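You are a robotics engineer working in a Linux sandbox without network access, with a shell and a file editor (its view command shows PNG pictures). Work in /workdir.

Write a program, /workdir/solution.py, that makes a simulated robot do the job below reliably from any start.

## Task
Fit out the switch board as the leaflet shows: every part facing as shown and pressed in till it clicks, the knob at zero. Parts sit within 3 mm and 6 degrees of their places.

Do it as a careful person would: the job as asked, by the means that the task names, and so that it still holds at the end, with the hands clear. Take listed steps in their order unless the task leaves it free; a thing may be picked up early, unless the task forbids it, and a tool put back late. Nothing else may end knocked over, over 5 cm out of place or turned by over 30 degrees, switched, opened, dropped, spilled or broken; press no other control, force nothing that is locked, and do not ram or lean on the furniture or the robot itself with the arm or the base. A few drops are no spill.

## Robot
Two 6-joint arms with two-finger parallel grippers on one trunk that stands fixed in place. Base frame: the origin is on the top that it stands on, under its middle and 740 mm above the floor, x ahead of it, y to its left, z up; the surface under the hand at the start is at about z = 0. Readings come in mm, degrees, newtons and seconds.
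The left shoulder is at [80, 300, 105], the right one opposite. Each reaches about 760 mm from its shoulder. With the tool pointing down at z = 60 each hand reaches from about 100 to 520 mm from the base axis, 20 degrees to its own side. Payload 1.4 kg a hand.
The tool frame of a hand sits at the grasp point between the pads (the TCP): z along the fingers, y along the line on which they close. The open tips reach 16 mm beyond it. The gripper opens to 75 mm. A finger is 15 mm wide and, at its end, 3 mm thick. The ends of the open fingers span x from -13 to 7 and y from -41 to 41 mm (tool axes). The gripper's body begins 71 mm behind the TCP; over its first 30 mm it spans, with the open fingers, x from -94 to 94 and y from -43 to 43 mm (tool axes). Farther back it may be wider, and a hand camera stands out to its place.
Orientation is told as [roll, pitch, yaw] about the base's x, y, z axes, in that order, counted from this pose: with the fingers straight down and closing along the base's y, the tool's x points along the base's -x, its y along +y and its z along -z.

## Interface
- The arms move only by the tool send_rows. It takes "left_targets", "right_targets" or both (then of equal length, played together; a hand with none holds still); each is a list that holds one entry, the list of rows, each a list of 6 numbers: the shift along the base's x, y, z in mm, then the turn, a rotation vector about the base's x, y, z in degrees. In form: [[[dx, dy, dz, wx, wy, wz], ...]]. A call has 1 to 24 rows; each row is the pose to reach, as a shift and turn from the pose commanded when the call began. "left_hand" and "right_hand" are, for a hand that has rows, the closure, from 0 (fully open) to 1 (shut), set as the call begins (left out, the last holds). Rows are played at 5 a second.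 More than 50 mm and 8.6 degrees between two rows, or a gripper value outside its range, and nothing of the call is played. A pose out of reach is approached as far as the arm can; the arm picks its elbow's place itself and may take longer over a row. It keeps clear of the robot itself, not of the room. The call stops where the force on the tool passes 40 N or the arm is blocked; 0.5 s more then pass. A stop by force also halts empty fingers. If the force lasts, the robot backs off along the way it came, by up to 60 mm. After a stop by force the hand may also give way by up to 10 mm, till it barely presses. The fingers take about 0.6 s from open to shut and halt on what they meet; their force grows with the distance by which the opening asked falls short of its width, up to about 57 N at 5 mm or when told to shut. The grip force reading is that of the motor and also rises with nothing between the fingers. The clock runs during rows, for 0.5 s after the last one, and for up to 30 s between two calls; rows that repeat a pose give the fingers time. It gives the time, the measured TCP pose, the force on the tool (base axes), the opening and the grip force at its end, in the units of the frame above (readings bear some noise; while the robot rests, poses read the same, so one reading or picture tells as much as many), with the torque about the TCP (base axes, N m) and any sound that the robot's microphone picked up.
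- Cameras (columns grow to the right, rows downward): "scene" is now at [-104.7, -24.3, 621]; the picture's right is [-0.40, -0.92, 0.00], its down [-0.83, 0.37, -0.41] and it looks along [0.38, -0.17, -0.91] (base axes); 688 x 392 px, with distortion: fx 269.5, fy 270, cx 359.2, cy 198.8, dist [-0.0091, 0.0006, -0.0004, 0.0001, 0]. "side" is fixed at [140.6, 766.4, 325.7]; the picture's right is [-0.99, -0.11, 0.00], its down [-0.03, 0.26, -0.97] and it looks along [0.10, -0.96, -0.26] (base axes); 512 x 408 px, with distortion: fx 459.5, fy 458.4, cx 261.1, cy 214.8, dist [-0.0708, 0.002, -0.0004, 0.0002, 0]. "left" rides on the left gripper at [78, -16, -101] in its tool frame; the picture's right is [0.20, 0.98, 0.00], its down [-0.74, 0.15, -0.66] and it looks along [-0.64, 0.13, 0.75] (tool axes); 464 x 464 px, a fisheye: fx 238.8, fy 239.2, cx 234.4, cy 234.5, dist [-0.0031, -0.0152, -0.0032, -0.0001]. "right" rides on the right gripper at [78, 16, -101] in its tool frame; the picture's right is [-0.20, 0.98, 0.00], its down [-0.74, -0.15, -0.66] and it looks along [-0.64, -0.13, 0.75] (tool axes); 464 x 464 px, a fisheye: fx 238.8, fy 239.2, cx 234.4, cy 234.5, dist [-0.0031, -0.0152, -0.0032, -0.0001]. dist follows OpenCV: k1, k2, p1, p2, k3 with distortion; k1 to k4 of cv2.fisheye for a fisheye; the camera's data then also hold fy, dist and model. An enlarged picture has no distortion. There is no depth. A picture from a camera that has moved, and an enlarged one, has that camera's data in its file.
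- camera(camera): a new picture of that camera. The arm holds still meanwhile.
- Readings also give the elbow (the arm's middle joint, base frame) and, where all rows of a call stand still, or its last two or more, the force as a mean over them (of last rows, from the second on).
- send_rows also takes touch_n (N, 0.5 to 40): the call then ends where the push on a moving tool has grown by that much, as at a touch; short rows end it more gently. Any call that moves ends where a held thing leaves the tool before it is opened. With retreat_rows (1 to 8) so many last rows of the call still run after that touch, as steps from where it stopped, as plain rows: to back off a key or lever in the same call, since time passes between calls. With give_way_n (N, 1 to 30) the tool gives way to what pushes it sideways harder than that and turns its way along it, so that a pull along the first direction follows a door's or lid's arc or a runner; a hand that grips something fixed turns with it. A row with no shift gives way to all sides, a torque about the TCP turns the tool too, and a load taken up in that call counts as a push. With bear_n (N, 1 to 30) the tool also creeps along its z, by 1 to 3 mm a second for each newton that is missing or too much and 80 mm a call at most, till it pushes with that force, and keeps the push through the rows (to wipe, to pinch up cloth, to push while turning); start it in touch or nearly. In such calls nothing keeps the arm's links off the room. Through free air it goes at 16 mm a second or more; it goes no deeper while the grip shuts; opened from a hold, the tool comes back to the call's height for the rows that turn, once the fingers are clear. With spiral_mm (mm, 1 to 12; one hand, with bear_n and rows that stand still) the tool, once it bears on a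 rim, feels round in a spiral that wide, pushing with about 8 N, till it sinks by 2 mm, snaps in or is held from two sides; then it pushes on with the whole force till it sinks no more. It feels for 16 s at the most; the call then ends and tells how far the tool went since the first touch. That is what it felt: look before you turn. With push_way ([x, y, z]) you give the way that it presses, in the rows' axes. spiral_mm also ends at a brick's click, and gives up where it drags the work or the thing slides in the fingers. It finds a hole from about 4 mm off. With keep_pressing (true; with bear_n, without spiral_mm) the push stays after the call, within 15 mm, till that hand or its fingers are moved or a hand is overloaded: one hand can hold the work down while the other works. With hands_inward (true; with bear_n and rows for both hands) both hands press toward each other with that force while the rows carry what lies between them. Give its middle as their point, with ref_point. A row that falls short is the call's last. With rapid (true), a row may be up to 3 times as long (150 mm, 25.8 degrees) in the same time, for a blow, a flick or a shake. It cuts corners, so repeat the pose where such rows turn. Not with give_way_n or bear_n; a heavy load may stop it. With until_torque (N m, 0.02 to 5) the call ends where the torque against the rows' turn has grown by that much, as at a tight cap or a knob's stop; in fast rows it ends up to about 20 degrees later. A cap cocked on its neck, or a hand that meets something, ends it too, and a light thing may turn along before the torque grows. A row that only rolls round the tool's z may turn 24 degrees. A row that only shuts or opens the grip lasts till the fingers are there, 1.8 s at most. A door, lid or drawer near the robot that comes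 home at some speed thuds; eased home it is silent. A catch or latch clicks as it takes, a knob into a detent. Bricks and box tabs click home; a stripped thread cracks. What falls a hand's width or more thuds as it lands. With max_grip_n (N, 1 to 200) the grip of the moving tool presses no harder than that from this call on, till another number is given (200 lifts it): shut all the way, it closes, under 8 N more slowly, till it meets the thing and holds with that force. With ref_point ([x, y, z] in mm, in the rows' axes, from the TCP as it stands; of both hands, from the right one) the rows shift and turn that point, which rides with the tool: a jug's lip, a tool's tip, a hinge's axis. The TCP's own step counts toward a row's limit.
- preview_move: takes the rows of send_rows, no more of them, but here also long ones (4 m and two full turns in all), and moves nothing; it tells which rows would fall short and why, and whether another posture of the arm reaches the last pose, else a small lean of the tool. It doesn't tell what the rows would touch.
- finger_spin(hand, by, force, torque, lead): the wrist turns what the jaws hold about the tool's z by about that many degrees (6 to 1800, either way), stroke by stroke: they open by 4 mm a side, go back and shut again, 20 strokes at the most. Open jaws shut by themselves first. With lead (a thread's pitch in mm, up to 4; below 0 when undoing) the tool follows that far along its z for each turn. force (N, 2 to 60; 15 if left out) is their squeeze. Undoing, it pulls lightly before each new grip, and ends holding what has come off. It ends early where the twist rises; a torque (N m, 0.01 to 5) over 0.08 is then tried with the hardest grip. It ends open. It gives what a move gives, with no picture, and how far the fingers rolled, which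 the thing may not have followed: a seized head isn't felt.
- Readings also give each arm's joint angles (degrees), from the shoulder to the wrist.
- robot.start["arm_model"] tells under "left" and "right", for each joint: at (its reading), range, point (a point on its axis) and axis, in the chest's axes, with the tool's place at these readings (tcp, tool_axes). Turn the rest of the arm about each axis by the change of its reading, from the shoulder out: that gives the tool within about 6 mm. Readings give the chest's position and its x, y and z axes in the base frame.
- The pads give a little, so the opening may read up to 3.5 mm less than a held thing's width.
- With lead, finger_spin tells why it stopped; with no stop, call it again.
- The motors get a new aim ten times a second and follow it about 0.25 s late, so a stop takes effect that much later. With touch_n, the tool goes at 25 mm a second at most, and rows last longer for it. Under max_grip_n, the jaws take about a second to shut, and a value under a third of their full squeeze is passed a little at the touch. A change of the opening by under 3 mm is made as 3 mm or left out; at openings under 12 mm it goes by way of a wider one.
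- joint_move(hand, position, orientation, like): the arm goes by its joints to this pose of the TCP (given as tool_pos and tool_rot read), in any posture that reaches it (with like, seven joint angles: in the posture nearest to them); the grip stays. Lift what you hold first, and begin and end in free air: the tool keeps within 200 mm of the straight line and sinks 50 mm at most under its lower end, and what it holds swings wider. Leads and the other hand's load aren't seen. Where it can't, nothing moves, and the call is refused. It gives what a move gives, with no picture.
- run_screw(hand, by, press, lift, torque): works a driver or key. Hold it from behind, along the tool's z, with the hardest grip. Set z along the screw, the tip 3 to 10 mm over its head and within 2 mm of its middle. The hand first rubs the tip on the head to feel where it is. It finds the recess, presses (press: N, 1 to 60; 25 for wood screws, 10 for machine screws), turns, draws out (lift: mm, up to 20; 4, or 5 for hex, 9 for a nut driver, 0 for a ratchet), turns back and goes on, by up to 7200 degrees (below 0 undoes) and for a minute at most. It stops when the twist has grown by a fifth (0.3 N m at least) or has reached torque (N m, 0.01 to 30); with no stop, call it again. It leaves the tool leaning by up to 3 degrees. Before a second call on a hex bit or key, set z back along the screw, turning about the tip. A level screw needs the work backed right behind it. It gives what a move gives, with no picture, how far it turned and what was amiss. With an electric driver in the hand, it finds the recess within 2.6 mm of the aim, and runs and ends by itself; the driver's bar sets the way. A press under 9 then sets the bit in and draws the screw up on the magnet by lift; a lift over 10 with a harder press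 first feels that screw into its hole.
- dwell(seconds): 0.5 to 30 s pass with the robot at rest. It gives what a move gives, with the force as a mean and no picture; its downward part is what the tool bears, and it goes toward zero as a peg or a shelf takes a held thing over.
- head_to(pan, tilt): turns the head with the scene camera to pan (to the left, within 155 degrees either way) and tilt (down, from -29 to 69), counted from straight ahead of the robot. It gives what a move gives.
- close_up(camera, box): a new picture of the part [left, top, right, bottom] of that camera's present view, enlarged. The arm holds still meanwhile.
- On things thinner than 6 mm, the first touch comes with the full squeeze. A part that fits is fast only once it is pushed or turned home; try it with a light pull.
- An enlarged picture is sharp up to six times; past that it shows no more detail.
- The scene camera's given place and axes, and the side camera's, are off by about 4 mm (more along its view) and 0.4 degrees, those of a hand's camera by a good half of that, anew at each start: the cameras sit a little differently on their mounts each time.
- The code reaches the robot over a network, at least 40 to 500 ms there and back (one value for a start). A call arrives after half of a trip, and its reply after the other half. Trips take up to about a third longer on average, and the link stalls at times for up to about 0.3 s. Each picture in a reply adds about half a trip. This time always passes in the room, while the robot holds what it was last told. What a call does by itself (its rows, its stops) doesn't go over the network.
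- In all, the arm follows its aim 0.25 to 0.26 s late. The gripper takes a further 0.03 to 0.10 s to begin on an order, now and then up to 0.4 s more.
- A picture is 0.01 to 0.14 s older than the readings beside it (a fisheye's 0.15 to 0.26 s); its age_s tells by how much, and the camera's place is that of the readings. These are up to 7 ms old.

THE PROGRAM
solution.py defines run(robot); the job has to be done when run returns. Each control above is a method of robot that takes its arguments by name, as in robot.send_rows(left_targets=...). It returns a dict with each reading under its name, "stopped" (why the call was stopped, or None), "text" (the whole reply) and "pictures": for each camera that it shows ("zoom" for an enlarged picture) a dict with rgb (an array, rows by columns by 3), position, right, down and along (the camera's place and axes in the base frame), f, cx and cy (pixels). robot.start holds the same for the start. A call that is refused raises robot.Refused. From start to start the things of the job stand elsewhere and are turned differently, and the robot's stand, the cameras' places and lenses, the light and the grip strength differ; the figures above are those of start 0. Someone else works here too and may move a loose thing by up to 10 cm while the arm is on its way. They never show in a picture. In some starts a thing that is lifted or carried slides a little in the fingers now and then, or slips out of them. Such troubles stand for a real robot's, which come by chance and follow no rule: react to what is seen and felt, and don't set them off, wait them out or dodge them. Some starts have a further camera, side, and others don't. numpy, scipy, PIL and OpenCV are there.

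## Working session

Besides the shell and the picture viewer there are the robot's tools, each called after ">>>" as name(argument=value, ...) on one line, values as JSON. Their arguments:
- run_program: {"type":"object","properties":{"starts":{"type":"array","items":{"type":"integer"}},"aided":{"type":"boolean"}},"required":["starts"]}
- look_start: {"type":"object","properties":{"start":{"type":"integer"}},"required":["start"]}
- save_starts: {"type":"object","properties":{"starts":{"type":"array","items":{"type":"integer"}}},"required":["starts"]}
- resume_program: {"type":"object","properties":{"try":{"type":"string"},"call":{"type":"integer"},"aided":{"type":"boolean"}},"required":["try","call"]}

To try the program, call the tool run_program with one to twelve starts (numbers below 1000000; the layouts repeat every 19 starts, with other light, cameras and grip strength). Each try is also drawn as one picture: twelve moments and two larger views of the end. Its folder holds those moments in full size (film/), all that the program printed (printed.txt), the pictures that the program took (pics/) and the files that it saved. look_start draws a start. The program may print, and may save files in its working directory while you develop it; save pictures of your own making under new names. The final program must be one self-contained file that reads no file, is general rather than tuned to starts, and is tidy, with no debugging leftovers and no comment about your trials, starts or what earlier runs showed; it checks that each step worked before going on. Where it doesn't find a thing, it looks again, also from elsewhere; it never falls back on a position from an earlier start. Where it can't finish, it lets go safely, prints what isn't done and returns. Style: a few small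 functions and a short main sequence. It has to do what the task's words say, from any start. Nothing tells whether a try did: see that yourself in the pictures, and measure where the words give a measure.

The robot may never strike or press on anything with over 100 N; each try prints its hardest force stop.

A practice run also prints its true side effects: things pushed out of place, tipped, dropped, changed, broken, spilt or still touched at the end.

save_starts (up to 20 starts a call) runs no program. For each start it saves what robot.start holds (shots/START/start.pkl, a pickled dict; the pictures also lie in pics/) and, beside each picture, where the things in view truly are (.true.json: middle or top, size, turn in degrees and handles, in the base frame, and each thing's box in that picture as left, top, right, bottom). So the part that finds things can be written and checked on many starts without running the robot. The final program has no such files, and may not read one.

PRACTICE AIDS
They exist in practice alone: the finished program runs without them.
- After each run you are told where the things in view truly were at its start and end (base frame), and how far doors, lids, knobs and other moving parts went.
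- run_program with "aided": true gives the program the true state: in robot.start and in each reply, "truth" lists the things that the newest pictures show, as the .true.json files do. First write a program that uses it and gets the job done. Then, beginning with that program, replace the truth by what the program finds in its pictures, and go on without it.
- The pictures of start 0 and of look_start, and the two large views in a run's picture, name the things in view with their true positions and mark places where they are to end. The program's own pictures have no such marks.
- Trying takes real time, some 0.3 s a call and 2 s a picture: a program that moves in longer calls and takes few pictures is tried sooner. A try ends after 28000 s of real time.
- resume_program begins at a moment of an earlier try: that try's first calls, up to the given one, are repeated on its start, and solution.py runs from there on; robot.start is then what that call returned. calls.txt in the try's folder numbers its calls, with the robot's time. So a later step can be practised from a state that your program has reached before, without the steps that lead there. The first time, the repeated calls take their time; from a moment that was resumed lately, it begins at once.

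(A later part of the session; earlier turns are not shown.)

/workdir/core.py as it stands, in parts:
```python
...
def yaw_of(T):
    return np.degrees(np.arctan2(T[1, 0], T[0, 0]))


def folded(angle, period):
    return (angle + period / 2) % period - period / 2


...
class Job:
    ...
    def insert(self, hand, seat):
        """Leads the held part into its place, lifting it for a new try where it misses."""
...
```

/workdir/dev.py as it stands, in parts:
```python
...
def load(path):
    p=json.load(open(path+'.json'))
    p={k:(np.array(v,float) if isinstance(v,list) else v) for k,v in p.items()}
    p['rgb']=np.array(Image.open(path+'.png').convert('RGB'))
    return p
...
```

>>> run_program(starts=[342,343,344,345,346,347,348,349,350,351,352,353])

```text
start 342: the program ran to its end; ended at 978 s after 644 calls; force stops 0; side effects: none; picture: runs/033_start342/film.png
truly, at the start (base frame, mm): surface box middle [304.0, -138.0, 19.0], turned -93.0 degrees; switch module middle [390.0, 233.0, 23.0], turned -90.0 degrees; switch module middle [390.0, 189.0, 23.0], turned -90.0 degrees; switch module middle [390.0, 145.0, 23.0], turned -90.0 degrees; switch module middle [390.0, 101.0, 23.0], turned -90.0 degrees; switch module middle [390.0, 57.0, 23.0], turned -90.0 degrees; fan regulator module middle [310.0, 101.0, 26.0], turned -90.0 degrees; socket module middle [310.0, 225.0, 21.0], turned -90.0 degrees; fuse module middle [230.0, 191.0, 21.0], turned -90.0 degrees; pilot lamp module middle [230.0, 235.0, 22.0], turned -90.0 degrees; geyser switch module middle [310.0, 163.0, 23.0], turned -90.0 degrees; cover plate middle [290.0, -394.0, 28.0], turned -86.0 degrees; regulator knob middle [408.0, -386.0, 13.0], turned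 -86.0 degrees; fuse carrier middle [230.0, 145.0, 21.0], turned -90.0 degrees; night lamp middle [230.0, 75.0, 32.0], turned -90.0 degrees; cover plate tray middle [310.0, -392.0, 12.0], turned -86.0 degrees
truly, at the end (base frame, mm): surface box middle [304.0, -138.0, 19.0], turned -93.0 degrees; switch module middle [268.0, -193.0, 33.0], turned -93.0 degrees; switch module middle [338.0, -151.0, 33.0], turned -93.0 degrees; switch module middle [339.0, -128.0, 33.0], turned -93.0 degrees; switch module middle [340.0, -106.0, 33.0], turned -93.0 degrees; switch module middle [341.0, -83.0, 33.0], turned -93.0 degrees; fan regulator module middle [336.0, -184.0, 36.0], turned -93.0 degrees; socket module middle [269.0, -159.0, 31.0], turned -93.0 degrees; fuse module middle [273.0, -80.0, 31.0], turned -93.0 degrees; pilot lamp module middle [272.0, -103.0, 32.0], turned -93.0 degrees; geyser switch module middle [271.0, -125.0, 33.0], turned -93.0 degrees; cover plate middle [304.0, -138.0, 42.0], turned -93.0 degrees; regulator knob middle [336.0, -184.0, 56.0], turned -92.0 degrees; fuse carrier middle [273.0, -80.0, 48.0], turned -92.0 degrees; night lamp middle [269.0, -159.0, 58.0], turned -93.0 degrees; cover plate tray middle [310.0, -392.0, 12.0], turned -86.0 degrees
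All parts have clicked home.

start 343: the program ran to its end; ended at 978 s after 593 calls; force stops 0; side effects: none; picture: runs/033_start343/film.png
truly, at the start (base frame, mm): surface box middle [340.0, -20.0, 19.0], turned -90.0 degrees; switch module middle [440.0, 333.0, 23.0], turned -90.0 degrees; switch module middle [440.0, 289.0, 23.0], turned -90.0 degrees; switch module middle [440.0, 245.0, 23.0], turned -90.0 degrees; switch module middle [440.0, 201.0, 23.0], turned -90.0 degrees; switch module middle [440.0, 157.0, 23.0], turned -90.0 degrees; fan regulator module middle [360.0, 201.0, 26.0], turned -90.0 degrees; socket module middle [360.0, 325.0, 21.0], turned -90.0 degrees; fuse module middle [280.0, 291.0, 21.0], turned -90.0 degrees; pilot lamp module middle [280.0, 335.0, 22.0], turned -90.0 degrees; geyser switch module middle [360.0, 263.0, 23.0], turned -90.0 degrees; cover plate middle [363.0, -264.0, 28.0], turned -90.0 degrees; regulator knob middle [481.0, -265.0, 13.0], turned -90.0 degrees; fuse carrier middle [280.0, 245.0, 21.0], turned -90.0 degrees; night lamp middle [280.0, 175.0, 32.0], turned -90.0 degrees; cover plate tray middle [383.0, -264.0, 12.0], turned -90.0 degrees
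truly, at the end (base frame, mm): surface box middle [340.0, -19.0, 19.0], turned -90.0 degrees; switch module middle [306.0, -76.0, 33.0], turned -90.0 degrees; switch module middle [374.0, -31.0, 33.0], turned -90.0 degrees; switch module middle [374.0, -8.0, 33.0], turned -90.0 degrees; switch module middle [374.0, 14.0, 33.0], turned -90.0 degrees; switch module middle [374.0, 37.0, 33.0], turned -90.0 degrees; fan regulator module middle [374.0, -64.0, 36.0], turned -90.0 degrees; socket module middle [306.0, -42.0, 31.0], turned -90.0 degrees; fuse module middle [306.0, 37.0, 31.0], turned -90.0 degrees; pilot lamp module middle [306.0, 14.0, 32.0], turned -90.0 degrees; geyser switch module middle [306.0, -8.0, 33.0], turned -90.0 degrees; cover plate middle [340.0, -19.0, 42.0], turned -90.0 degrees; regulator knob middle [374.0, -64.0, 56.0], turned -90.0 degrees; fuse carrier middle [306.0, 37.0, 49.0], turned -90.0 degrees; night lamp middle [306.0, -42.0, 58.0], turned -90.0 degrees; cover plate tray middle [383.0, -264.0, 12.0], turned -90.0 degrees
the regulator slipped out of the fingers
the regulator isn't where it was
All parts have clicked home.

start 344: the program ran to its end; ended at 1416 s after 745 calls; force stops 0; side effects: none; picture: runs/033_start344/film.png
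truly, at the start (base frame, mm): surface box middle [385.0, -76.0, 19.0], turned -49.0 degrees; switch module middle [182.0, 228.0, 23.0], turned -45.0 degrees; switch module middle [213.0, 197.0, 23.0], turned -45.0 degrees; switch module middle [244.0, 166.0, 23.0], turned -45.0 degrees; switch module middle [275.0, 135.0, 23.0], turned -45.0 degrees; switch module middle [306.0, 104.0, 23.0], turned -45.0 degrees; fan regulator module middle [218.0, 78.0, 26.0], turned -45.0 degrees; socket module middle [131.0, 166.0, 21.0], turned -45.0 degrees; fuse module middle [98.0, 86.0, 21.0], turned -45.0 degrees; pilot lamp module middle [67.0, 117.0, 22.0], turned -45.0 degrees; geyser switch module middle [175.0, 122.0, 23.0], turned -45.0 degrees; cover plate middle [568.0, -304.0, 28.0], turned -39.0 degrees; regulator knob middle [643.0, -213.0, 13.0], turned -39.0 degrees; fuse carrier middle [131.0, 53.0, 21.0], turned -45.0 degrees; night lamp middle [180.0, 4.0, 32.0], turned -45.0 degrees; cover plate tray middle [580.0, -289.0, 12.0], turned -39.0 degrees
truly, at the end (base frame, mm): surface box middle [386.0, -75.0, 19.0], turned -49.0 degrees; switch module middle [397.0, -140.0, 33.0], turned -50.0 degrees; switch module middle [419.0, -62.0, 33.0], turned -50.0 degrees; switch module middle [404.0, -44.0, 33.0], turned -50.0 degrees; switch module middle [390.0, -27.0, 33.0], turned -49.0 degrees; switch module middle [375.0, -10.0, 33.0], turned -49.0 degrees; fan regulator module middle [441.0, -87.0, 36.0], turned -50.0 degrees; socket module middle [375.0, -114.0, 31.0], turned -50.0 degrees; fuse module middle [323.0, -54.0, 31.0], turned -49.0 degrees; pilot lamp module middle [338.0, -72.0, 32.0], turned -49.0 degrees; geyser switch module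 middle [353.0, -89.0, 33.0], turned -49.0 degrees; cover plate middle [386.0, -75.0, 42.0], turned -50.0 degrees; regulator knob middle [441.0, -87.0, 56.0], turned -49.0 degrees; fuse carrier middle [323.0, -54.0, 48.0], turned -50.0 degrees; night lamp middle [375.0, -114.0, 58.0], turned -50.0 degrees; module tray middle [187.0, 110.0, 11.0], turned -45.0 degrees
the cover lies on top of its place
All parts have clicked home.

start 345: the program ran to its end; ended at 958 s after 665 calls; force stops 0; side effects: none; picture: runs/033_start345/film.png
truly, at the start (base frame, mm): surface box middle [356.0, 5.0, 19.0], turned -90.0 degrees; switch module middle [440.0, 383.0, 23.0], turned -90.0 degrees; switch module middle [440.0, 339.0, 23.0], turned -90.0 degrees; switch module middle [440.0, 295.0, 23.0], turned -90.0 degrees; switch module middle [440.0, 251.0, 23.0], turned -90.0 degrees; switch module middle [440.0, 207.0, 23.0], turned -90.0 degrees; fan regulator module middle [360.0, 251.0, 26.0], turned -90.0 degrees; socket module middle [360.0, 375.0, 21.0], turned -90.0 degrees; fuse module middle [280.0, 341.0, 21.0], turned -90.0 degrees; pilot lamp module middle [280.0, 385.0, 22.0], turned -90.0 degrees; geyser switch module middle [360.0, 313.0, 23.0], turned -90.0 degrees; cover plate middle [342.0, -269.0, 28.0], turned -91.0 degrees; regulator knob middle [460.0, -271.0, 13.0], turned -91.0 degrees; fuse carrier middle [280.0, 295.0, 21.0], turned -90.0 degrees; night lamp middle [280.0, 225.0, 32.0], turned -90.0 degrees; module tray middle [360.0, 295.0, 11.0], turned -90.0 degrees
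truly, at the end (base frame, mm): surface box middle [356.0, 7.0, 19.0], turned -89.0 degrees; switch module middle [322.0, -50.0, 33.0], turned -90.0 degrees; switch module middle [390.0, -4.0, 33.0], turned -89.0 degrees; switch module middle [390.0, 18.0, 33.0], turned -90.0 degrees; switch module middle [390.0, 41.0, 33.0], turned -90.0 degrees; switch module middle [389.0, 63.0, 33.0], turned -89.0 degrees; fan regulator module middle [390.0, -38.0, 36.0], turned -89.0 degrees; socket module middle [322.0, -16.0, 31.0], turned -90.0 degrees; fuse module middle [321.0, 63.0, 31.0], turned -89.0 degrees; pilot lamp module middle [322.0, 40.0, 32.0], turned -90.0 degrees; geyser switch module middle [322.0, 18.0, 33.0], turned -89.0 degrees; cover plate middle [356.0, 7.0, 42.0], turned -89.0 degrees; regulator knob middle [390.0, -38.0, 56.0], turned -89.0 degrees; fuse carrier middle [321.0, 62.0, 48.0], turned -89.0 degrees; night lamp middle [322.0, -16.0, 58.0], turned -89.0 degrees; module tray middle [360.0, 295.0, 11.0], turned -90.0 degrees
the geyser isn't where it was
All parts have clicked home.

start 346: the program ran to its end; ended at 1291 s after 741 calls; force stops 0; side effects: none; picture: runs/033_start346/film.png
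truly, at the start (base frame, mm): surface box middle [290.0, 30.0, 19.0], turned -90.0 degrees; switch module middle [390.0, 383.0, 23.0], turned -90.0 degrees; switch module middle [390.0, 339.0, 23.0], turned -90.0 degrees; switch module middle [390.0, 295.0, 23.0], turned -90.0 degrees; switch module middle [390.0, 251.0, 23.0], turned -90.0 degrees; switch module middle [390.0, 207.0, 23.0], turned -90.0 degrees; fan regulator module middle [310.0, 251.0, 26.0], turned -90.0 degrees; socket module middle [310.0, 375.0, 21.0], turned -90.0 degrees; fuse module middle [230.0, 341.0, 21.0], turned -90.0 degrees; pilot lamp module middle [230.0, 385.0, 22.0], turned -90.0 degrees; geyser switch module middle [310.0, 313.0, 23.0], turned -90.0 degrees; cover plate middle [302.0, -239.0, 28.0], turned -97.0 degrees; regulator knob middle [419.0, -254.0, 13.0], turned -97.0 degrees; fuse carrier middle [230.0, 295.0, 21.0], turned -90.0 degrees; night lamp middle [230.0, 225.0, 32.0], turned -90.0 degrees; module tray middle [310.0, 295.0, 11.0], turned -90.0 degrees
truly, at the end (base frame, mm): surface box middle [290.0, 30.0, 19.0], turned -90.0 degrees; switch module middle [256.0, -26.0, 33.0], turned -90.0 degrees; switch module middle [324.0, 19.0, 33.0], turned -90.0 degrees; switch module middle [324.0, 41.0, 33.0], turned -90.0 degrees; switch module middle [324.0, 64.0, 33.0], turned -90.0 degrees; switch module middle [324.0, 86.0, 33.0], turned -90.0 degrees; fan regulator module middle [324.0, -15.0, 36.0], turned -90.0 degrees; socket module middle [256.0, 7.0, 31.0], turned -90.0 degrees; fuse module middle [256.0, 86.0, 31.0], turned -91.0 degrees; pilot lamp module middle [256.0, 64.0, 32.0], turned -90.0 degrees; geyser switch module middle [256.0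, 41.0, 33.0], turned -90.0 degrees; cover plate middle [290.0, 30.0, 42.0], turned -90.0 degrees; regulator knob middle [324.0, -15.0, 56.0], turned -89.0 degrees; fuse carrier middle [256.0, 86.0, 48.0], turned -92.0 degrees; night lamp middle [256.0, 7.0, 58.0], turned -90.0 degrees; module tray middle [310.0, 295.0, 11.0], turned -90.0 degrees
the switch isn't where it was
All parts have clicked home.

start 347: the program ran to its end; ended at 1348 s after 789 calls; force stops 0; side effects: none; picture: runs/033_start347/film.png
truly, at the start (base frame, mm): surface box middle [311.0, -135.0, 19.0], turned -91.0 degrees; switch module middle [390.0, 233.0, 23.0], turned -90.0 degrees; switch module middle [390.0, 189.0, 23.0], turned -90.0 degrees; switch module middle [390.0, 145.0, 23.0], turned -90.0 degrees; switch module middle [390.0, 101.0, 23.0], turned -90.0 degrees; switch module middle [390.0, 57.0, 23.0], turned -90.0 degrees; fan regulator module middle [310.0, 101.0, 26.0], turned -90.0 degrees; socket module middle [310.0, 225.0, 21.0], turned -90.0 degrees; fuse module middle [230.0, 191.0, 21.0], turned -90.0 degrees; pilot lamp module middle [230.0, 235.0, 22.0], turned -90.0 degrees; geyser switch module middle [310.0, 163.0, 23.0], turned -90.0 degrees; cover plate middle [278.0, -397.0, 28.0], turned -100.0 degrees; regulator knob middle [395.0, -418.0, 13.0], turned -100.0 degrees; fuse carrier middle [230.0, 145.0, 21.0], turned -90.0 degrees; night lamp middle [230.0, 75.0, 32.0], turned -90.0 degrees; cover plate tray middle [298.0, -401.0, 12.0], turned -100.0 degrees
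truly, at the end (base frame, mm): surface box middle [311.0, -136.0, 19.0], turned -91.0 degrees; switch module middle [276.0, -191.0, 33.0], turned -91.0 degrees; switch module middle [345.0, -148.0, 33.0], turned -91.0 degrees; switch module middle [345.0, -125.0, 33.0], turned -91.0 degrees; switch module middle [346.0, -103.0, 33.0], turned -91.0 degrees; switch module middle [346.0, -80.0, 33.0], turned -92.0 degrees; fan regulator module middle [344.0, -182.0, 36.0], turned -92.0 degrees; socket module middle [277.0, -158.0, 31.0], turned -91.0 degrees; fuse module middle [278.0, -79.0, 31.0], turned -91.0 degrees; pilot lamp module middle [278.0, -102.0, 32.0], turned -91.0 degrees; geyser switch module middle [277.0, -124.0, 33.0], turned -91.0 degrees; cover plate middle [311.0, -136.0, 42.0], turned -91.0 degrees; regulator knob middle [344.0, -182.0, 56.0], turned -91.0 degrees; fuse carrier middle [278.0, -79.0, 48.0], turned -86.0 degrees; night lamp middle [277.0, -158.0, 58.0], turned -91.0 degrees; cover plate tray middle [298.0, -401.0, 12.0], turned -100.0 degrees
the socket isn't where it was
the lamp slipped out of the fingers
All parts have clicked home.

start 348: the program ran to its end; ended at 1560 s after 809 calls; force stops 0; side effects: none; picture: runs/033_start348/film.png
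truly, at the start (base frame, mm): surface box middle [374.0, -118.0, 19.0], turned -89.0 degrees; switch module middle [445.0, 235.0, 23.0], turned -90.0 degrees; switch module middle [445.0, 191.0, 23.0], turned -90.0 degrees; switch module middle [445.0, 147.0, 23.0], turned -90.0 degrees; switch module middle [445.0, 103.0, 23.0], turned -90.0 degrees; switch module middle [445.0, 59.0, 23.0], turned -90.0 degrees; fan regulator module middle [365.0, 103.0, 26.0], turned -90.0 degrees; socket module middle [365.0, 227.0, 21.0], turned -90.0 degrees; fuse module middle [285.0, 193.0, 21.0], turned -90.0 degrees; pilot lamp module middle [285.0, 237.0, 22.0], turned -90.0 degrees; geyser switch module middle [365.0, 165.0, 23.0], turned -90.0 degrees; cover plate middle [325.0, -388.0, 28.0], turned -85.0 degrees; regulator knob middle [443.0, -378.0, 13.0], turned -85.0 degrees; fuse carrier middle [285.0, 147.0, 21.0], turned -90.0 degrees; night lamp middle [285.0, 77.0, 32.0], turned -90.0 degrees; cover plate tray middle [345.0, -386.0, 12.0], turned -85.0 degrees
truly, at the end (base frame, mm): surface box middle [375.0, -117.0, 19.0], turned -88.0 degrees; switch module middle [342.0, -175.0, 33.0], turned -88.0 degrees; switch module middle [409.0, -128.0, 33.0], turned -88.0 degrees; switch module middle [408.0, -105.0, 33.0], turned -88.0 degrees; switch module middle [408.0, -83.0, 33.0], turned -88.0 degrees; switch module middle [407.0, -60.0, 33.0], turned -88.0 degrees; fan regulator module middle [410.0, -161.0, 36.0], turned -88.0 degrees; socket module middle [341.0, -141.0, 31.0], turned -88.0 degrees; fuse module middle [339.0, -62.0, 31.0], turned -88.0 degrees; pilot lamp module middle [340.0, -85.0, 32.0], turned -88.0 degrees; geyser switch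 module middle [340.0, -107.0, 33.0], turned -88.0 degrees; cover plate middle [375.0, -117.0, 42.0], turned -89.0 degrees; regulator knob middle [410.0, -161.0, 56.0], turned -88.0 degrees; fuse carrier middle [339.0, -62.0, 48.0], turned -89.0 degrees; night lamp middle [341.0, -141.0, 58.0], turned -88.0 degrees; cover plate tray middle [345.0, -386.0, 12.0], turned -85.0 degrees
the cover lies on top of its place
All parts have clicked home.

start 349: the program ran to its end; ended at 914 s after 588 calls; force stops 0; side effects: none; picture: runs/033_start349/film.png
truly, at the start (base frame, mm): surface box middle [340.0, -20.0, 19.0], turned -90.0 degrees; switch module middle [440.0, 333.0, 23.0], turned -90.0 degrees; switch module middle [440.0, 289.0, 23.0], turned -90.0 degrees; switch module middle [440.0, 245.0, 23.0], turned -90.0 degrees; switch module middle [440.0, 201.0, 23.0], turned -90.0 degrees; switch module middle [440.0, 157.0, 23.0], turned -90.0 degrees; fan regulator module middle [360.0, 201.0, 26.0], turned -90.0 degrees; socket module middle [360.0, 325.0, 21.0], turned -90.0 degrees; fuse module middle [280.0, 291.0, 21.0], turned -90.0 degrees; pilot lamp module middle [280.0, 335.0, 22.0], turned -90.0 degrees; geyser switch module middle [360.0, 263.0, 23.0], turned -90.0 degrees; cover plate middle [347.0, -334.0, 28.0], turned -91.0 degrees; regulator knob middle [465.0, -335.0, 13.0], turned -91.0 degrees; fuse carrier middle [280.0, 245.0, 21.0], turned -90.0 degrees; night lamp middle [280.0, 175.0, 32.0], turned -90.0 degrees; module tray middle [360.0, 245.0, 11.0], turned -90.0 degrees
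truly, at the end (base frame, mm): surface box middle [338.0, -19.0, 19.0], turned -90.0 degrees; switch module middle [304.0, -75.0, 33.0], turned -90.0 degrees; switch module middle [372.0, -31.0, 33.0], turned -90.0 degrees; switch module middle [372.0, -8.0, 33.0], turned -90.0 degrees; switch module middle [372.0, 14.0, 33.0], turned -90.0 degrees; switch module middle [372.0, 37.0, 33.0], turned -90.0 degrees; fan regulator module middle [372.0, -64.0, 36.0], turned -90.0 degrees; socket module middle [304.0, -42.0, 31.0], turned -90.0 degrees; fuse module middle [304.0, 37.0, 31.0], turned -90.0 degrees; pilot lamp module middle [304.0, 15.0, 32.0], turned -90.0 degrees; geyser switch module middle [304.0, -8.0, 33.0], turned -90.0 degrees; cover plate middle [338.0, -19.0, 42.0], turned -90.0 degrees; regulator knob middle [372.0, -64.0, 56.0], turned -89.0 degrees; fuse carrier middle [304.0, 37.0, 48.0], turned -90.0 degrees; night lamp middle [304.0, -42.0, 58.0], turned -90.0 degrees; cover plate tray middle [367.0, -334.0, 12.0], turned -91.0 degrees
All parts have clicked home.

start 350: the program ran to its end; ended at 937 s after 657 calls; force stops 0; side effects: none; picture: runs/033_start350/film.png
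truly, at the start (base frame, mm): surface box middle [396.0, 26.0, 19.0], turned -93.0 degrees; switch module middle [440.0, 383.0, 23.0], turned -90.0 degrees; switch module middle [440.0, 339.0, 23.0], turned -90.0 degrees; switch module middle [440.0, 295.0, 23.0], turned -90.0 degrees; switch module middle [440.0, 251.0, 23.0], turned -90.0 degrees; switch module middle [440.0, 207.0, 23.0], turned -90.0 degrees; fan regulator module middle [360.0, 251.0, 26.0], turned -90.0 degrees; socket module middle [360.0, 375.0, 21.0], turned -90.0 degrees; fuse module middle [280.0, 341.0, 21.0], turned -90.0 degrees; pilot lamp module middle [280.0, 385.0, 22.0], turned -90.0 degrees; geyser switch module middle [360.0, 313.0, 23.0], turned -90.0 degrees; cover plate middle [335.0, -249.0, 28.0], turned -106.0 degrees; regulator knob middle [449.0, -281.0, 13.0], turned -106.0 degrees; fuse carrier middle [280.0, 295.0, 21.0], turned -90.0 degrees; night lamp middle [280.0, 225.0, 32.0], turned -90.0 degrees; module tray middle [360.0, 295.0, 11.0], turned -90.0 degrees
truly, at the end (base frame, mm): surface box middle [396.0, 25.0, 19.0], turned -94.0 degrees; switch module middle [358.0, -29.0, 33.0], turned -94.0 degrees; switch module middle [429.0, 12.0, 33.0], turned -94.0 degrees; switch module middle [430.0, 34.0, 33.0], turned -94.0 degrees; switch module middle [432.0, 57.0, 33.0], turned -94.0 degrees; switch module middle [433.0, 79.0, 33.0], turned -94.0 degrees; fan regulator module middle [427.0, -22.0, 36.0], turned -94.0 degrees; socket module middle [360.0, 5.0, 31.0], turned -93.0 degrees; fuse module middle [365.0, 84.0, 31.0], turned -94.0 degrees; pilot lamp module middle [364.0, 61.0, 32.0], turned -94.0 degrees; geyser switch module middle [363.0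, 39.0, 33.0], turned -94.0 degrees; cover plate middle [396.0, 25.0, 42.0], turned -94.0 degrees; regulator knob middle [427.0, -22.0, 56.0], turned -94.0 degrees; fuse carrier middle [365.0, 84.0, 49.0], turned -92.0 degrees; night lamp middle [360.0, 5.0, 58.0], turned -94.0 degrees; module tray middle [360.0, 295.0, 11.0], turned -90.0 degrees
All parts have clicked home.

start 351: the program ran to its end; ended at 812 s after 572 calls; force stops 0; side effects: none; picture: runs/033_start351/film.png
truly, at the start (base frame, mm): surface box middle [340.0, 30.0, 19.0], turned -90.0 degrees; switch module middle [440.0, 383.0, 23.0], turned -90.0 degrees; switch module middle [440.0, 339.0, 23.0], turned -90.0 degrees; switch module middle [440.0, 295.0, 23.0], turned -90.0 degrees; switch module middle [440.0, 251.0, 23.0], turned -90.0 degrees; switch module middle [440.0, 207.0, 23.0], turned -90.0 degrees; fan regulator module middle [360.0, 251.0, 26.0], turned -90.0 degrees; socket module middle [360.0, 375.0, 21.0], turned -90.0 degrees; fuse module middle [280.0, 341.0, 21.0], turned -90.0 degrees; pilot lamp module middle [280.0, 385.0, 22.0], turned -90.0 degrees; geyser switch module middle [360.0, 313.0, 23.0], turned -90.0 degrees; cover plate middle [337.0, -252.0, 28.0], turned -99.0 degrees; regulator knob middle [454.0, -272.0, 13.0], turned -99.0 degrees; fuse carrier middle [280.0, 295.0, 21.0], turned -90.0 degrees; night lamp middle [280.0, 225.0, 32.0], turned -90.0 degrees; module tray middle [360.0, 295.0, 11.0], turned -90.0 degrees
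truly, at the end (base frame, mm): surface box middle [340.0, 31.0, 19.0], turned -90.0 degrees; switch module middle [306.0, -26.0, 33.0], turned -90.0 degrees; switch module middle [374.0, 19.0, 33.0], turned -90.0 degrees; switch module middle [374.0, 42.0, 33.0], turned -90.0 degrees; switch module middle [374.0, 64.0, 33.0], turned -90.0 degrees; switch module middle [374.0, 87.0, 33.0], turned -90.0 degrees; fan regulator module middle [374.0, -14.0, 36.0], turned -90.0 degrees; socket module middle [306.0, 8.0, 31.0], turned -89.0 degrees; fuse module middle [306.0, 87.0, 31.0], turned -90.0 degrees; pilot lamp module middle [306.0, 64.0, 32.0], turned -90.0 degrees; geyser switch module middle [306.0, 42.0, 33.0], turned -90.0 degrees; cover plate middle [340.0, 31.0, 42.0], turned -90.0 degrees; regulator knob middle [374.0, -14.0, 56.0], turned -89.0 degrees; fuse carrier middle [306.0, 87.0, 48.0], turned -89.0 degrees; night lamp middle [306.0, 8.0, 58.0], turned -90.0 degrees; module tray middle [360.0, 294.0, 11.0], turned -90.0 degrees
All parts have clicked home.

start 352: the program ran to its end; ended at 1259 s after 697 calls; force stops 0; side effects: none; picture: runs/033_start352/film.png
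truly, at the start (base frame, mm): surface box middle [319.0, -191.0, 19.0], turned -92.0 degrees; switch module middle [390.0, 183.0, 23.0], turned -90.0 degrees; switch module middle [390.0, 139.0, 23.0], turned -90.0 degrees; switch module middle [390.0, 95.0, 23.0], turned -90.0 degrees; switch module middle [390.0, 51.0, 23.0], turned -90.0 degrees; switch module middle [390.0, 7.0, 23.0], turned -90.0 degrees; fan regulator module middle [310.0, 51.0, 26.0], turned -90.0 degrees; socket module middle [310.0, 175.0, 21.0], turned -90.0 degrees; fuse module middle [230.0, 141.0, 21.0], turned -90.0 degrees; pilot lamp module middle [230.0, 185.0, 22.0], turned -90.0 degrees; geyser switch module middle [310.0, 113.0, 23.0], turned -90.0 degrees; cover plate middle [288.0, -486.0, 28.0], turned -84.0 degrees; regulator knob middle [406.0, -472.0, 13.0], turned -84.0 degrees; fuse carrier middle [230.0, 95.0, 21.0], turned -90.0 degrees; night lamp middle [230.0, 25.0, 32.0], turned -90.0 degrees; switch board leaflet middle [581.0, -178.0, 133.0], turned -88.0 degrees
truly, at the end (base frame, mm): surface box middle [319.0, -191.0, 19.0], turned -92.0 degrees; switch module middle [283.0, -246.0, 33.0], turned -92.0 degrees; switch module middle [353.0, -203.0, 33.0], turned -92.0 degrees; switch module middle [354.0, -181.0, 33.0], turned -92.0 degrees; switch module middle [355.0, -158.0, 33.0], turned -92.0 degrees; switch module middle [355.0, -136.0, 33.0], turned -92.0 degrees; fan regulator module middle [352.0, -237.0, 36.0], turned -92.0 degrees; socket module middle [285.0, -212.0, 31.0], turned -92.0 degrees; fuse module middle [287.0, -133.0, 31.0], turned -92.0 degrees; pilot lamp module middle [287.0, -156.0, 32.0], turned -92.0 degrees; geyser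 switch module middle [286.0, -178.0, 33.0], turned -92.0 degrees; cover plate middle [319.0, -191.0, 42.0], turned -92.0 degrees; regulator knob middle [352.0, -237.0, 56.0], turned -92.0 degrees; fuse carrier middle [287.0, -133.0, 49.0], turned -90.0 degrees; night lamp middle [285.0, -212.0, 58.0], turned -93.0 degrees; cover plate tray middle [308.0, -483.0, 12.0], turned -84.0 degrees
the switch isn't where it was
All parts have clicked home.

start 353: the program ran to its end; ended at 890 s after 623 calls; force stops 0; side effects: none; picture: runs/033_start353/film.png
truly, at the start (base frame, mm): surface box middle [333.0, -3.0, 19.0], turned -93.0 degrees; switch module middle [390.0, 333.0, 23.0], turned -90.0 degrees; switch module middle [390.0, 289.0, 23.0], turned -90.0 degrees; switch module middle [390.0, 245.0, 23.0], turned -90.0 degrees; switch module middle [390.0, 201.0, 23.0], turned -90.0 degrees; switch module middle [390.0, 157.0, 23.0], turned -90.0 degrees; fan regulator module middle [310.0, 201.0, 26.0], turned -90.0 degrees; socket module middle [310.0, 325.0, 21.0], turned -90.0 degrees; fuse module middle [230.0, 291.0, 21.0], turned -90.0 degrees; pilot lamp module middle [230.0, 335.0, 22.0], turned -90.0 degrees; geyser switch module middle [310.0, 263.0, 23.0], turned -90.0 degrees; cover plate middle [302.0, -291.0, 28.0], turned -89.0 degrees; regulator knob middle [420.0, -290.0, 13.0], turned -89.0 degrees; fuse carrier middle [230.0, 245.0, 21.0], turned -90.0 degrees; night lamp middle [230.0, 175.0, 32.0], turned -90.0 degrees; cover plate tray middle [322.0, -291.0, 12.0], turned -89.0 degrees
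truly, at the end (base frame, mm): surface box middle [333.0, -2.0, 19.0], turned -93.0 degrees; switch module middle [296.0, -57.0, 33.0], turned -93.0 degrees; switch module middle [367.0, -15.0, 33.0], turned -93.0 degrees; switch module middle [368.0, 7.0, 33.0], turned -93.0 degrees; switch module middle [369.0, 30.0, 33.0], turned -93.0 degrees; switch module middle [370.0, 52.0, 33.0], turned -93.0 degrees; fan regulator module middle [365.0, -49.0, 36.0], turned -94.0 degrees; socket module middle [298.0, -23.0, 31.0], turned -93.0 degrees; fuse module middle [302.0, 56.0, 31.0], turned -93.0 degrees; pilot lamp module middle [301.0, 33.0, 32.0], turned -93.0 degrees; geyser switch module middle [300.0, 11.0, 33.0], turned -93.0 degrees; cover plate middle [333.0, -2.0, 42.0], turned -93.0 degrees; regulator knob middle [365.0, -49.0, 56.0], turned -93.0 degrees; fuse carrier middle [302.0, 55.0, 48.0], turned -93.0 degrees; night lamp middle [298.0, -23.0, 58.0], turned -92.0 degrees; cover plate tray middle [322.0, -291.0, 12.0], turned -89.0 degrees
All parts have clicked home.
```

```bash
cd /workdir && ls runs | tail -13 && diff -r src /tmp/src_v9 && cat src/*.py | cmp - solution.py && echo same; cat runs/033_start347/printed.txt; ls runs/033_start347
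```

```text
032_start9
033_start342
033_start343
033_start344
033_start345
033_start346
033_start347
033_start348
033_start349
033_start350
033_start351
033_start352
033_start353
same
the socket isn't where it was
the lamp slipped out of the fingers
All parts have clicked home.
calls.txt
film
film.png
pics
printed.txt
solution.py
```

View /workdir/runs/033_start347/film.png

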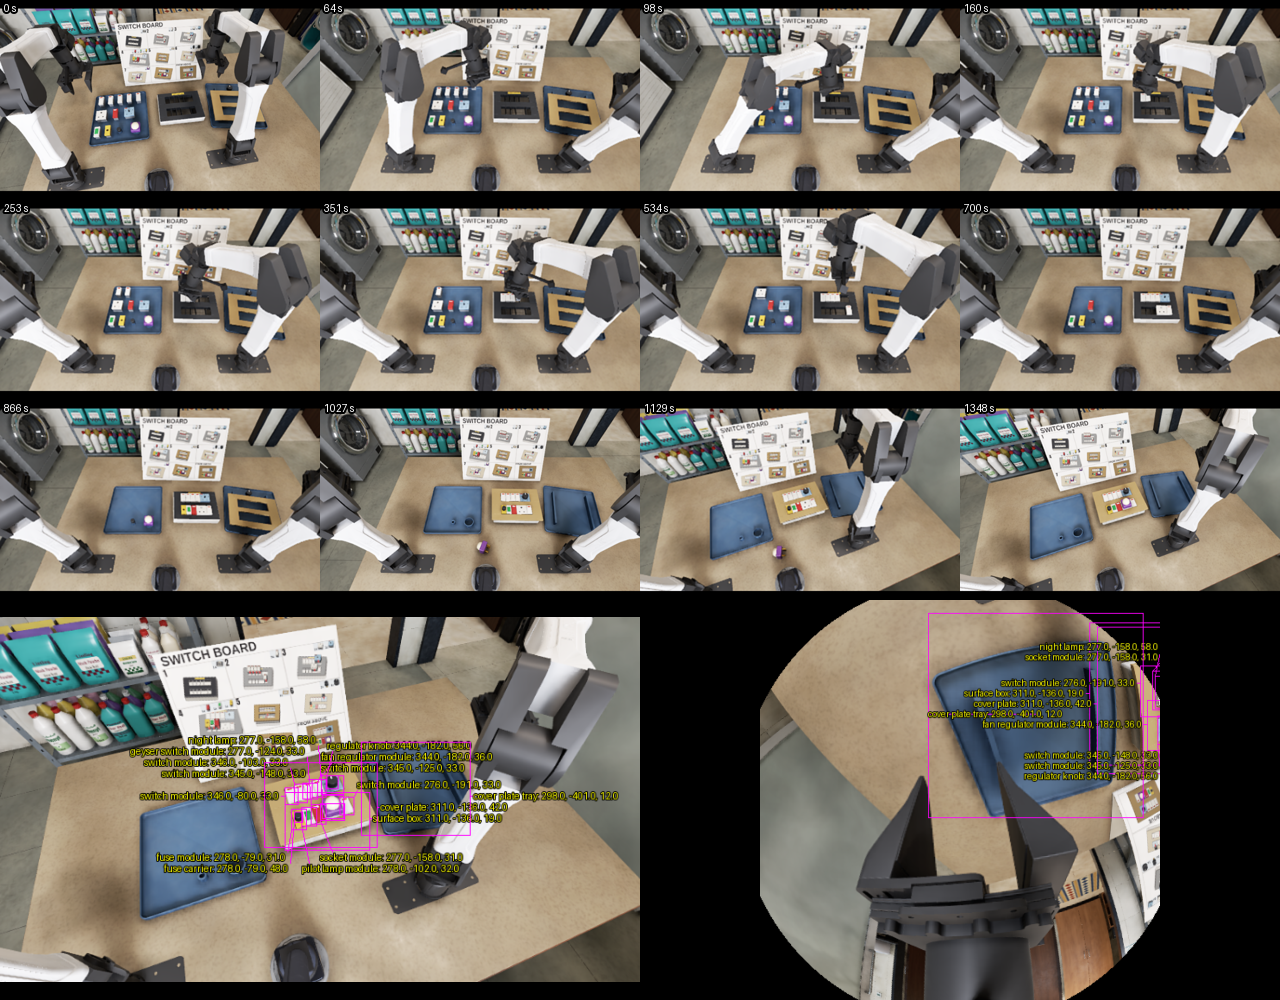

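```bash
cd /workdir && cat src/30_fit.py && cat > /tmp/cy.py <<'E'
import sys,pickle,glob,numpy as np
sys.path.insert(0,'/workdir')
from core import *
for d in sorted(glob.glob('runs/030_start*')):
    try: S=pickle.load(open(d+'/shots.pkl','rb'))
    except Exception as e: print(d,e); continue
    out=[];
    for i,s in enumerate(S):
        box=[T for k,T,_ in s[3] if k=='box']
        c=[T for k,T,_ in s[3] if k=='carrier']
        if c: out.append(('t',round(yaw_of(c[0]),1)))
        elif s[5] and s[5][0]=='carrier': out.append(('h',round(folded(yaw_of(s[5][1])-yaw_of(box[0]),90),1)))
    t=[v for k,v in out if k=='t']; h=[v for k,v in out if k=='h']
    print(d[5:],'table first/last',t[0],t[-8:],'held',h[-4:])
E
python3 /tmp/cy.py
```

```text
# ---------------------------------------------------------------- pictures and edge fitting

class View:
    """A picture with its camera; T is the camera's pose in the world and is refined by fit().

    riders are the things that move with the camera, in its own axes."""

    def __init__(self, picture):
        self.data, self.rgb = picture, np.asarray(picture["rgb"])
        self.smooth = cv2.GaussianBlur(self.rgb.astype(np.float32), (0, 0), 0.7)
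        self.T = np.eye(4)
        self.T[:3, :3] = Rotation.from_matrix(np.array([picture[k] for k in ("right", "down", "along")]).T).as_matrix()
        self.T[:3, 3] = picture["position"]
        self.fisheye = picture.get("model") == "fisheye"
        self.riders = []

    def project(self, points):
        d, (x, y, z) = self.data, np.moveaxis(carry(inv(self.T), points), -1, 0)
        if self.fisheye:
            r = np.hypot(x, y) + 1e-9
            a = np.minimum(np.arctan2(r, z), 1.35)
            scale = a * np.polyval(list(d["dist"])[::-1] + [1], a * a) / r
            x, y = x * scale, y * scale
        else:
            k1, k2, p1, p2, _ = d.get("dist", np.zeros(5))
            x, y = x / np.maximum(z, 1), y / np.maximum(z, 1)
            r2 = np.minimum(x * x + y * y, 4)
            scale = 1 + k1 * r2 + k2 * r2 * r2
            x, y = x * scale + 2 * p1 * x * y + p2 * (r2 + 2 * x * x), y * scale + 2 * p2 * x * y + p1 * (r2 + 2 * y * y)
        return np.stack([d["cx"] + d["f"] * x, d["cy"] + d.get("fy", d["f"]) * y], -1)

    def holds(self, uv, margin=4):
        h, w = self.rgb.shape[:2]
        ok = (uv[..., 0] > margin) & (uv[..., 0] < w - margin) & (uv[..., 1] > margin) & (uv[..., 1] < h - margin)
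        return ok & (np.linalg.norm(uv - [self.data["cx"], self.data["cy"]], axis=-1) < 0.52 * w if self.fisheye else True)

    def colours(self, uv, image=None):
        flat = uv.reshape(len(uv), -1, 2).astype(np.float32)
        found = cv2.remap(self.smooth if image is None else image, flat, None, cv2.INTER_LINEAR, borderMode=cv2.BORDER_REPLICATE)
        return found.reshape(uv.shape[:-1] + (-1,))


def hidden(points, eye, things, margin=-0.15):
    """Which points lie behind a body of one of the things, seen from eye."""
    out = np.zeros(len(points), bool)
    for thing in things:
        p, e = carry(inv(thing.T), points), carry(inv(thing.T), eye)
        rays = unit(p - e)
        for planes, corners in thing.shape.bodies:
            centre = corners.mean(0)
            radius = np.linalg.norm(corners - centre, axis=1).max()
            near = np.flatnonzero(~out & (np.linalg.norm(np.cross(rays, centre - e), axis=1) < radius + 2))
            height, slope = p[near] @ planes[:, :3].T + planes[:, 3] - margin, (e - p[near]) @ planes[:, :3].T
            t = -height / np.where(np.abs(slope) < 1e-9, 1e-9, slope)
            enter, leave = np.where(slope < 0, t, 0).max(1, initial=0), np.where(slope >= 0, t, 1).min(1, initial=1)
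            out[near] = enter < leave
    return out


def outline(view, thing, others):
    """The rows of a thing's shape that lie on a visible outline."""
    rows, eye = thing.shape.rows, carry(inv(thing.T), view.T[:3, 3])
    ray = eye - rows[:, 0]
    rows = rows[(np.sum(ray * rows[:, 2], 1) > 0) != (np.sum(ray * rows[:, 3], 1) > 0)]
    rows = rows[view.holds(view.project(carry(thing.T, rows[:, 0])))]
    rows = rows[~hidden(carry(inv(view.T) @ thing.T, rows[:, 0]), np.zeros(3), view.riders, 1.0)]
    return rows[~hidden(carry(thing.T, rows[:, 0]), view.T[:3, 3], [thing] + [o for o in others if o is not thing])]


def trace(view, T, rows):
    """World points, their pixels, the inward normals there, and pixels along the normal per mm of world shift."""
    points = carry(T, rows[:, 0])
    uv = view.project(points)
    slopes = np.stack([view.project(points + 0.1 * axis) - uv for axis in np.eye(3)], -1) * 10
    along = unit(np.einsum("nij,nj->ni", slopes, rows[:, 1] @ T[:3, :3].T))
    normal = along[:, ::-1] * [1, -1]
    normal *= np.where(np.einsum("ni,nij,nj->n", normal, slopes, carry(T, rows[:, 4]) - points) < 0, -1, 1)[:, None]
    return points, uv, normal, np.einsum("ni,nij->nj", normal, slopes)


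def contrast(change, tint):
    """How much a colour change across an edge looks like that edge."""
    signed = np.sum(change * tint, -1)
    return np.where(np.any(tint != 0, -1), np.maximum(signed, 0), 0.8 * np.linalg.norm(change, axis=-1))


def find_edges(view, uv, normal, tint, reach):
    """For each point, the offset along its normal to the likeliest edge within reach, and that edge's weight."""
    s = np.arange(-reach - 1.5, reach + 1.6, 0.5)
    line = uv[:, None] + s[None, :, None] * normal[:, None]
    along = (normal[:, ::-1] * [1, -1])[:, None]
    profile = sum(view.colours(line + k * along) for k in (-1.3, 0, 1.3)) / 3
    strength = contrast(profile[:, 4:] - profile[:, :-4], tint[:, None])
    relative = strength / (profile[:, 2:-2].mean(-1) + 25)
    peak = (strength[:, 1:-1] >= strength[:, :-2]) & (strength[:, 1:-1] > strength[:, 2:])
    worth = peak * relative[:, 1:-1] ** 2 / (relative[:, 1:-1] ** 2 + 0.12 ** 2)
    best, n = np.argmax(worth * np.exp(-0.5 * (s[3:-3] / (0.7 * reach)) ** 2), 1), np.arange(len(uv))
    a, b, c = strength[n, best], strength[n, best + 1], strength[n, best + 2]
    return s[3:-3][best] + 0.25 * np.clip((a - c) / np.minimum(a - 2 * b + c, -1e-6), -1, 1), worth[n, best]


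def fit(view, slack, free, others=(), reaches=(5, 4, 3, 2, 1.5, 1.5), anchors=None):
    """Refines the camera's pose and those of the free things so that their outlines lie on the picture's edges.

    slack is how far the camera may be off and free maps each thing to its own: 6 numbers in mm and degrees."""
    things = list(free)
    everything = things + [o for o in others if o not in free]
    start = [(anchors or {}).get(t, t.T).copy() for t in [view] + things]
    prior = 1 / np.concatenate([slack] + [free[t] for t in things]) ** 2
    for turn, reach in enumerate(reaches):
        if turn % 2 == 0:
            rows = [outline(view, t, everything) for t in things]
        blocks, found = [], []
        for k, t in enumerate(things):
            t.seen, t.match = len(rows[k]), 0.0
            if t.seen:
                points, uv, normal, slope = trace(view, t.T, rows[k])
                offset, weight = find_edges(view, uv, normal, rows[k][:, 5], reach)
                J = np.zeros((len(uv), len(prior)))
                J[:, :6] = -np.c_[slope, np.radians(np.cross(points - view.T[:3, 3], slope))]
                J[:, 6 * k + 6:6 * k + 12] = np.c_[slope, np.radians(np.cross(points - t.T[:3, 3], slope))]
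                blocks.append(J)
                found.append(np.c_[offset, weight])
                t.match = float(np.mean(weight * np.exp(-0.5 * (offset / 1.0) ** 2)))
        if not blocks:
            return
        J, (offset, weight) = np.vstack(blocks), np.vstack(found).T
        back = np.concatenate([step_to(now, was) for now, was in zip([view.T] + [t.T for t in things], start)])
        step = np.zeros(len(prior))
        for scale in np.array([0.8, 0.5, 0.35, 0.3]) * reach:
            w = weight / (1 + ((offset - J @ step) / scale) ** 2) ** 2 / (0.4 * reach) ** 2
            step = np.linalg.solve(J.T @ (J * w[:, None]) + np.diag(prior), J.T @ (w * offset) + prior * back)
        view.T = moved(view.T, step[:6])
        for k, t in enumerate(things):
            t.T = moved(t.T, step[6 * k + 6:6 * k + 12])


def total_match(things):
    return sum(t.match * t.seen for t in things) / max(sum(t.seen for t in things), 1)


def likely_steps(view, things, others, slack):
    """The steps of the camera, within slack, that bring the things' outlines best onto edges, patch by patch."""
    parts = [(t, outline(view, t, others)) for t in things]
    parts = [(*trace(view, t.T, rows)[:3], rows[:, 5], np.full(len(rows), k)) for k, (t, rows) in enumerate(parts) if len(rows)]
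    if not parts:
        return []
    points, uv, normal, tint, owner = (np.concatenate(p)[::1 + sum(map(len, p)) // 700] for p in zip(*parts))
    patch = np.unique(np.c_[owner, uv // 70], axis=0, return_inverse=True)[1].ravel()
    member = (patch == np.arange(patch.max() + 1)[:, None]).astype(np.float32)
    centres = member @ points / member.sum(1)[:, None]
    nudged = [carry(view.T @ inv(moved(view.T, 0.1 * axis)), centres) for axis in np.eye(6)]
    slopes = np.stack([view.project(p) - view.project(centres) for p in nudged], -1) * 10
    pace = np.clip(2.5 * np.median(np.linalg.norm(slopes * slack, axis=2)) / 18, 1.0, 4.0)
    soft = np.log(cv2.GaussianBlur(view.smooth, (0, 0), 0.6 * pace) + 25)
    spots = uv[:, None] + pace * np.stack(np.meshgrid(*[np.arange(-18, 19)] * 2), -1).reshape(1, -1, 2)
    inner, outer = (view.colours(spots + way * pace * normal[:, None], soft) for way in (1, -1))
    strength = contrast(inner - outer, tint[:, None])
    maps = (member @ (strength / (strength + 0.25))).reshape(-1, 37, 37) / member.sum(1)[:, None, None]
    maps = (maps - maps.mean((1, 2), keepdims=True)).clip(0) ** 2 * member.sum(1)[:, None, None] / len(uv)
    rng = np.random.default_rng(0)
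    swarms = rng.normal(size=(4, 2000, 6)) * np.array([0.5, 1, 1, 1.3])[:, None, None]
    for blur in (2.0, 1.5, 1.0, 0.7, 0.5, 0.5):
        table = np.pad([cv2.GaussianBlur(m, (0, 0), blur) for m in maps], [(0, 0), (1, 1), (1, 1)])
        u, v = np.rint(np.einsum("pij,snj->isnp", slopes * slack / pace, swarms) + 19).astype(int).clip(0, 38)
        score = np.log(table[np.arange(len(maps)), v, u].sum(-1) + 1e-9) - 0.02 * np.sum(swarms ** 2, -1)
        best = np.take_along_axis(swarms, np.argsort(-score)[:, :30, None], 1)
        a, b, c = (best[:, rng.integers(30, size=1000)] for _ in range(3))
        swarms = np.concatenate([best, a + 0.5 * (b - c) + 0.05 * blur * rng.normal(size=a.shape)], 1)
    return best[:, 0] * slack


FIXED = np.full(6, 1e-3)


def locate_camera(view, things, others, slack):
    """Finds the camera's pose from things whose places are known; returns how well they match."""
    start, best, tried = view.T.copy(), (-1.0, view.T.copy()), []
    for step in [np.zeros(6), *likely_steps(view, things, others, slack)]:
        if all(np.abs((step - other) / slack).max() > 0.3 for other in tried):
            tried.append(step)
            view.T = moved(start, step)
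            fit(view, slack, {t: FIXED for t in things}, others, (5, 4, 3, 2), {view: start})
            best = max(best, (total_match(things), view.T.copy()), key=lambda b: b[0])
    view.T = best[1]
    return best[0]


def locate_thing(view, thing, others, slack):
    """Finds a thing near its supposed place, by the step of the camera that would make it match."""
    camera = view.T
    locate_camera(view, [thing], others, slack)
    thing.T, view.T = camera @ inv(view.T) @ thing.T, camera


030_start324 table first/last -89.8 [np.float64(-89.8), np.float64(-89.8), np.float64(-89.8), np.float64(-89.8), np.float64(-89.7), np.float64(-89.6), np.float64(-89.6), np.float64(-89.4)] held [np.float64(0.5), np.float64(-0.1), np.float64(-0.0), np.float64(0.0)]
030_start325 table first/last -45.0 [np.float64(-45.0), np.float64(-45.0), np.float64(-45.0), np.float64(-45.0), np.float64(-45.0), np.float64(-45.0), np.float64(-44.9), np.float64(-44.9)] held [np.float64(-0.1), np.float64(0.1), np.float64(-0.3), np.float64(-0.3)]
030_start327 table first/last -90.0 [np.float64(-89.6), np.float64(-89.6), np.float64(-89.6), np.float64(-89.6), np.float64(-89.6), np.float64(-89.7), np.float64(-89.6), np.float64(-89.8)] held [np.float64(-0.2), np.float64(0.0), np.float64(0.3), np.float64(0.0)]
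030_start328 table first/last -90.3 [np.float64(-90.4), np.float64(-90.4), np.float64(-90.4), np.float64(-90.4), np.float64(-90.4), np.float64(-90.4), np.float64(-90.2), np.float64(-90.5)] held [np.float64(-0.0), np.float64(-0.0), np.float64(-0.0), np.float64(-0.1)]
030_start329 table first/last -89.3 [np.float64(-89.1), np.float64(-89.1), np.float64(-89.1), np.float64(-89.1), np.float64(-89.1), np.float64(-89.2), np.float64(-89.4), np.float64(-89.6)] held [np.float64(-0.4), np.float64(0.1), np.float64(0.2), np.float64(0.2)]
030_start331 table first/last -89.6 [np.float64(-89.9), np.float64(-89.9), np.float64(-89.9), np.float64(-89.9), np.float64(-89.9), np.float64(-89.9), np.float64(-89.9), np.float64(-89.9)] held [np.float64(-0.3), np.float64(0.1), np.float64(-0.2), np.float64(-0.1)]
030_start333 table first/last -89.7 [np.float64(10.8), np.float64(10.8), np.float64(10.7), np.float64(10.7), np.float64(10.7), np.float64(10.7), np.float64(10.7), np.float64(10.8)] held []
030_start335 table first/last -90.2 [np.float64(-90.2), np.float64(-90.2), np.float64(-90.2), np.float64(-90.2), np.float64(-90.2), np.float64(-90.1), np.float64(-90.2), np.float64(-90.2)] held [np.float64(0.1), np.float64(-0.2), np.float64(-0.2), np.float64(-0.3)]
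030_start337 table first/last -90.1 [np.float64(-90.4), np.float64(-90.4), np.float64(-90.4), np.float64(-90.4), np.float64(-90.4), np.float64(-90.5), np.float64(-90.6), np.float64(-90.7)] held [np.float64(-0.0), np.float64(0.1), np.float64(0.0), np.float64(0.1)]
030_start338 table first/last -90.0 [np.float64(-90.2), np.float64(-90.2), np.float64(-90.2), np.float64(-90.2), np.float64(-90.1), np.float64(-90.1), np.float64(-90.1), np.float64(-90.2)] held [np.float64(0.2), np.float64(-0.1), np.float64(-0.1), np.float64(-0.1)]
030_start339 table first/last -89.7 [np.float64(-90.0), np.float64(-90.0), np.float64(-90.0), np.float64(-90.0), np.float64(-89.9), np.float64(-89.8), np.float64(-89.7), np.float64(-89.7)] held [np.float64(-0.1), np.float64(-0.0), np.float64(-0.1), np.float64(-0.2)]
030_start340 table first/last -90.1 [np.float64(-89.9), np.float64(-89.9), np.float64(-89.9), np.float64(-89.9), np.float64(-89.9), np.float64(-90.0), np.float64(-90.2), np.float64(-90.3)] held [np.float64(-0.4), np.float64(0.3), np.float64(0.3), np.float64(0.2)]
```

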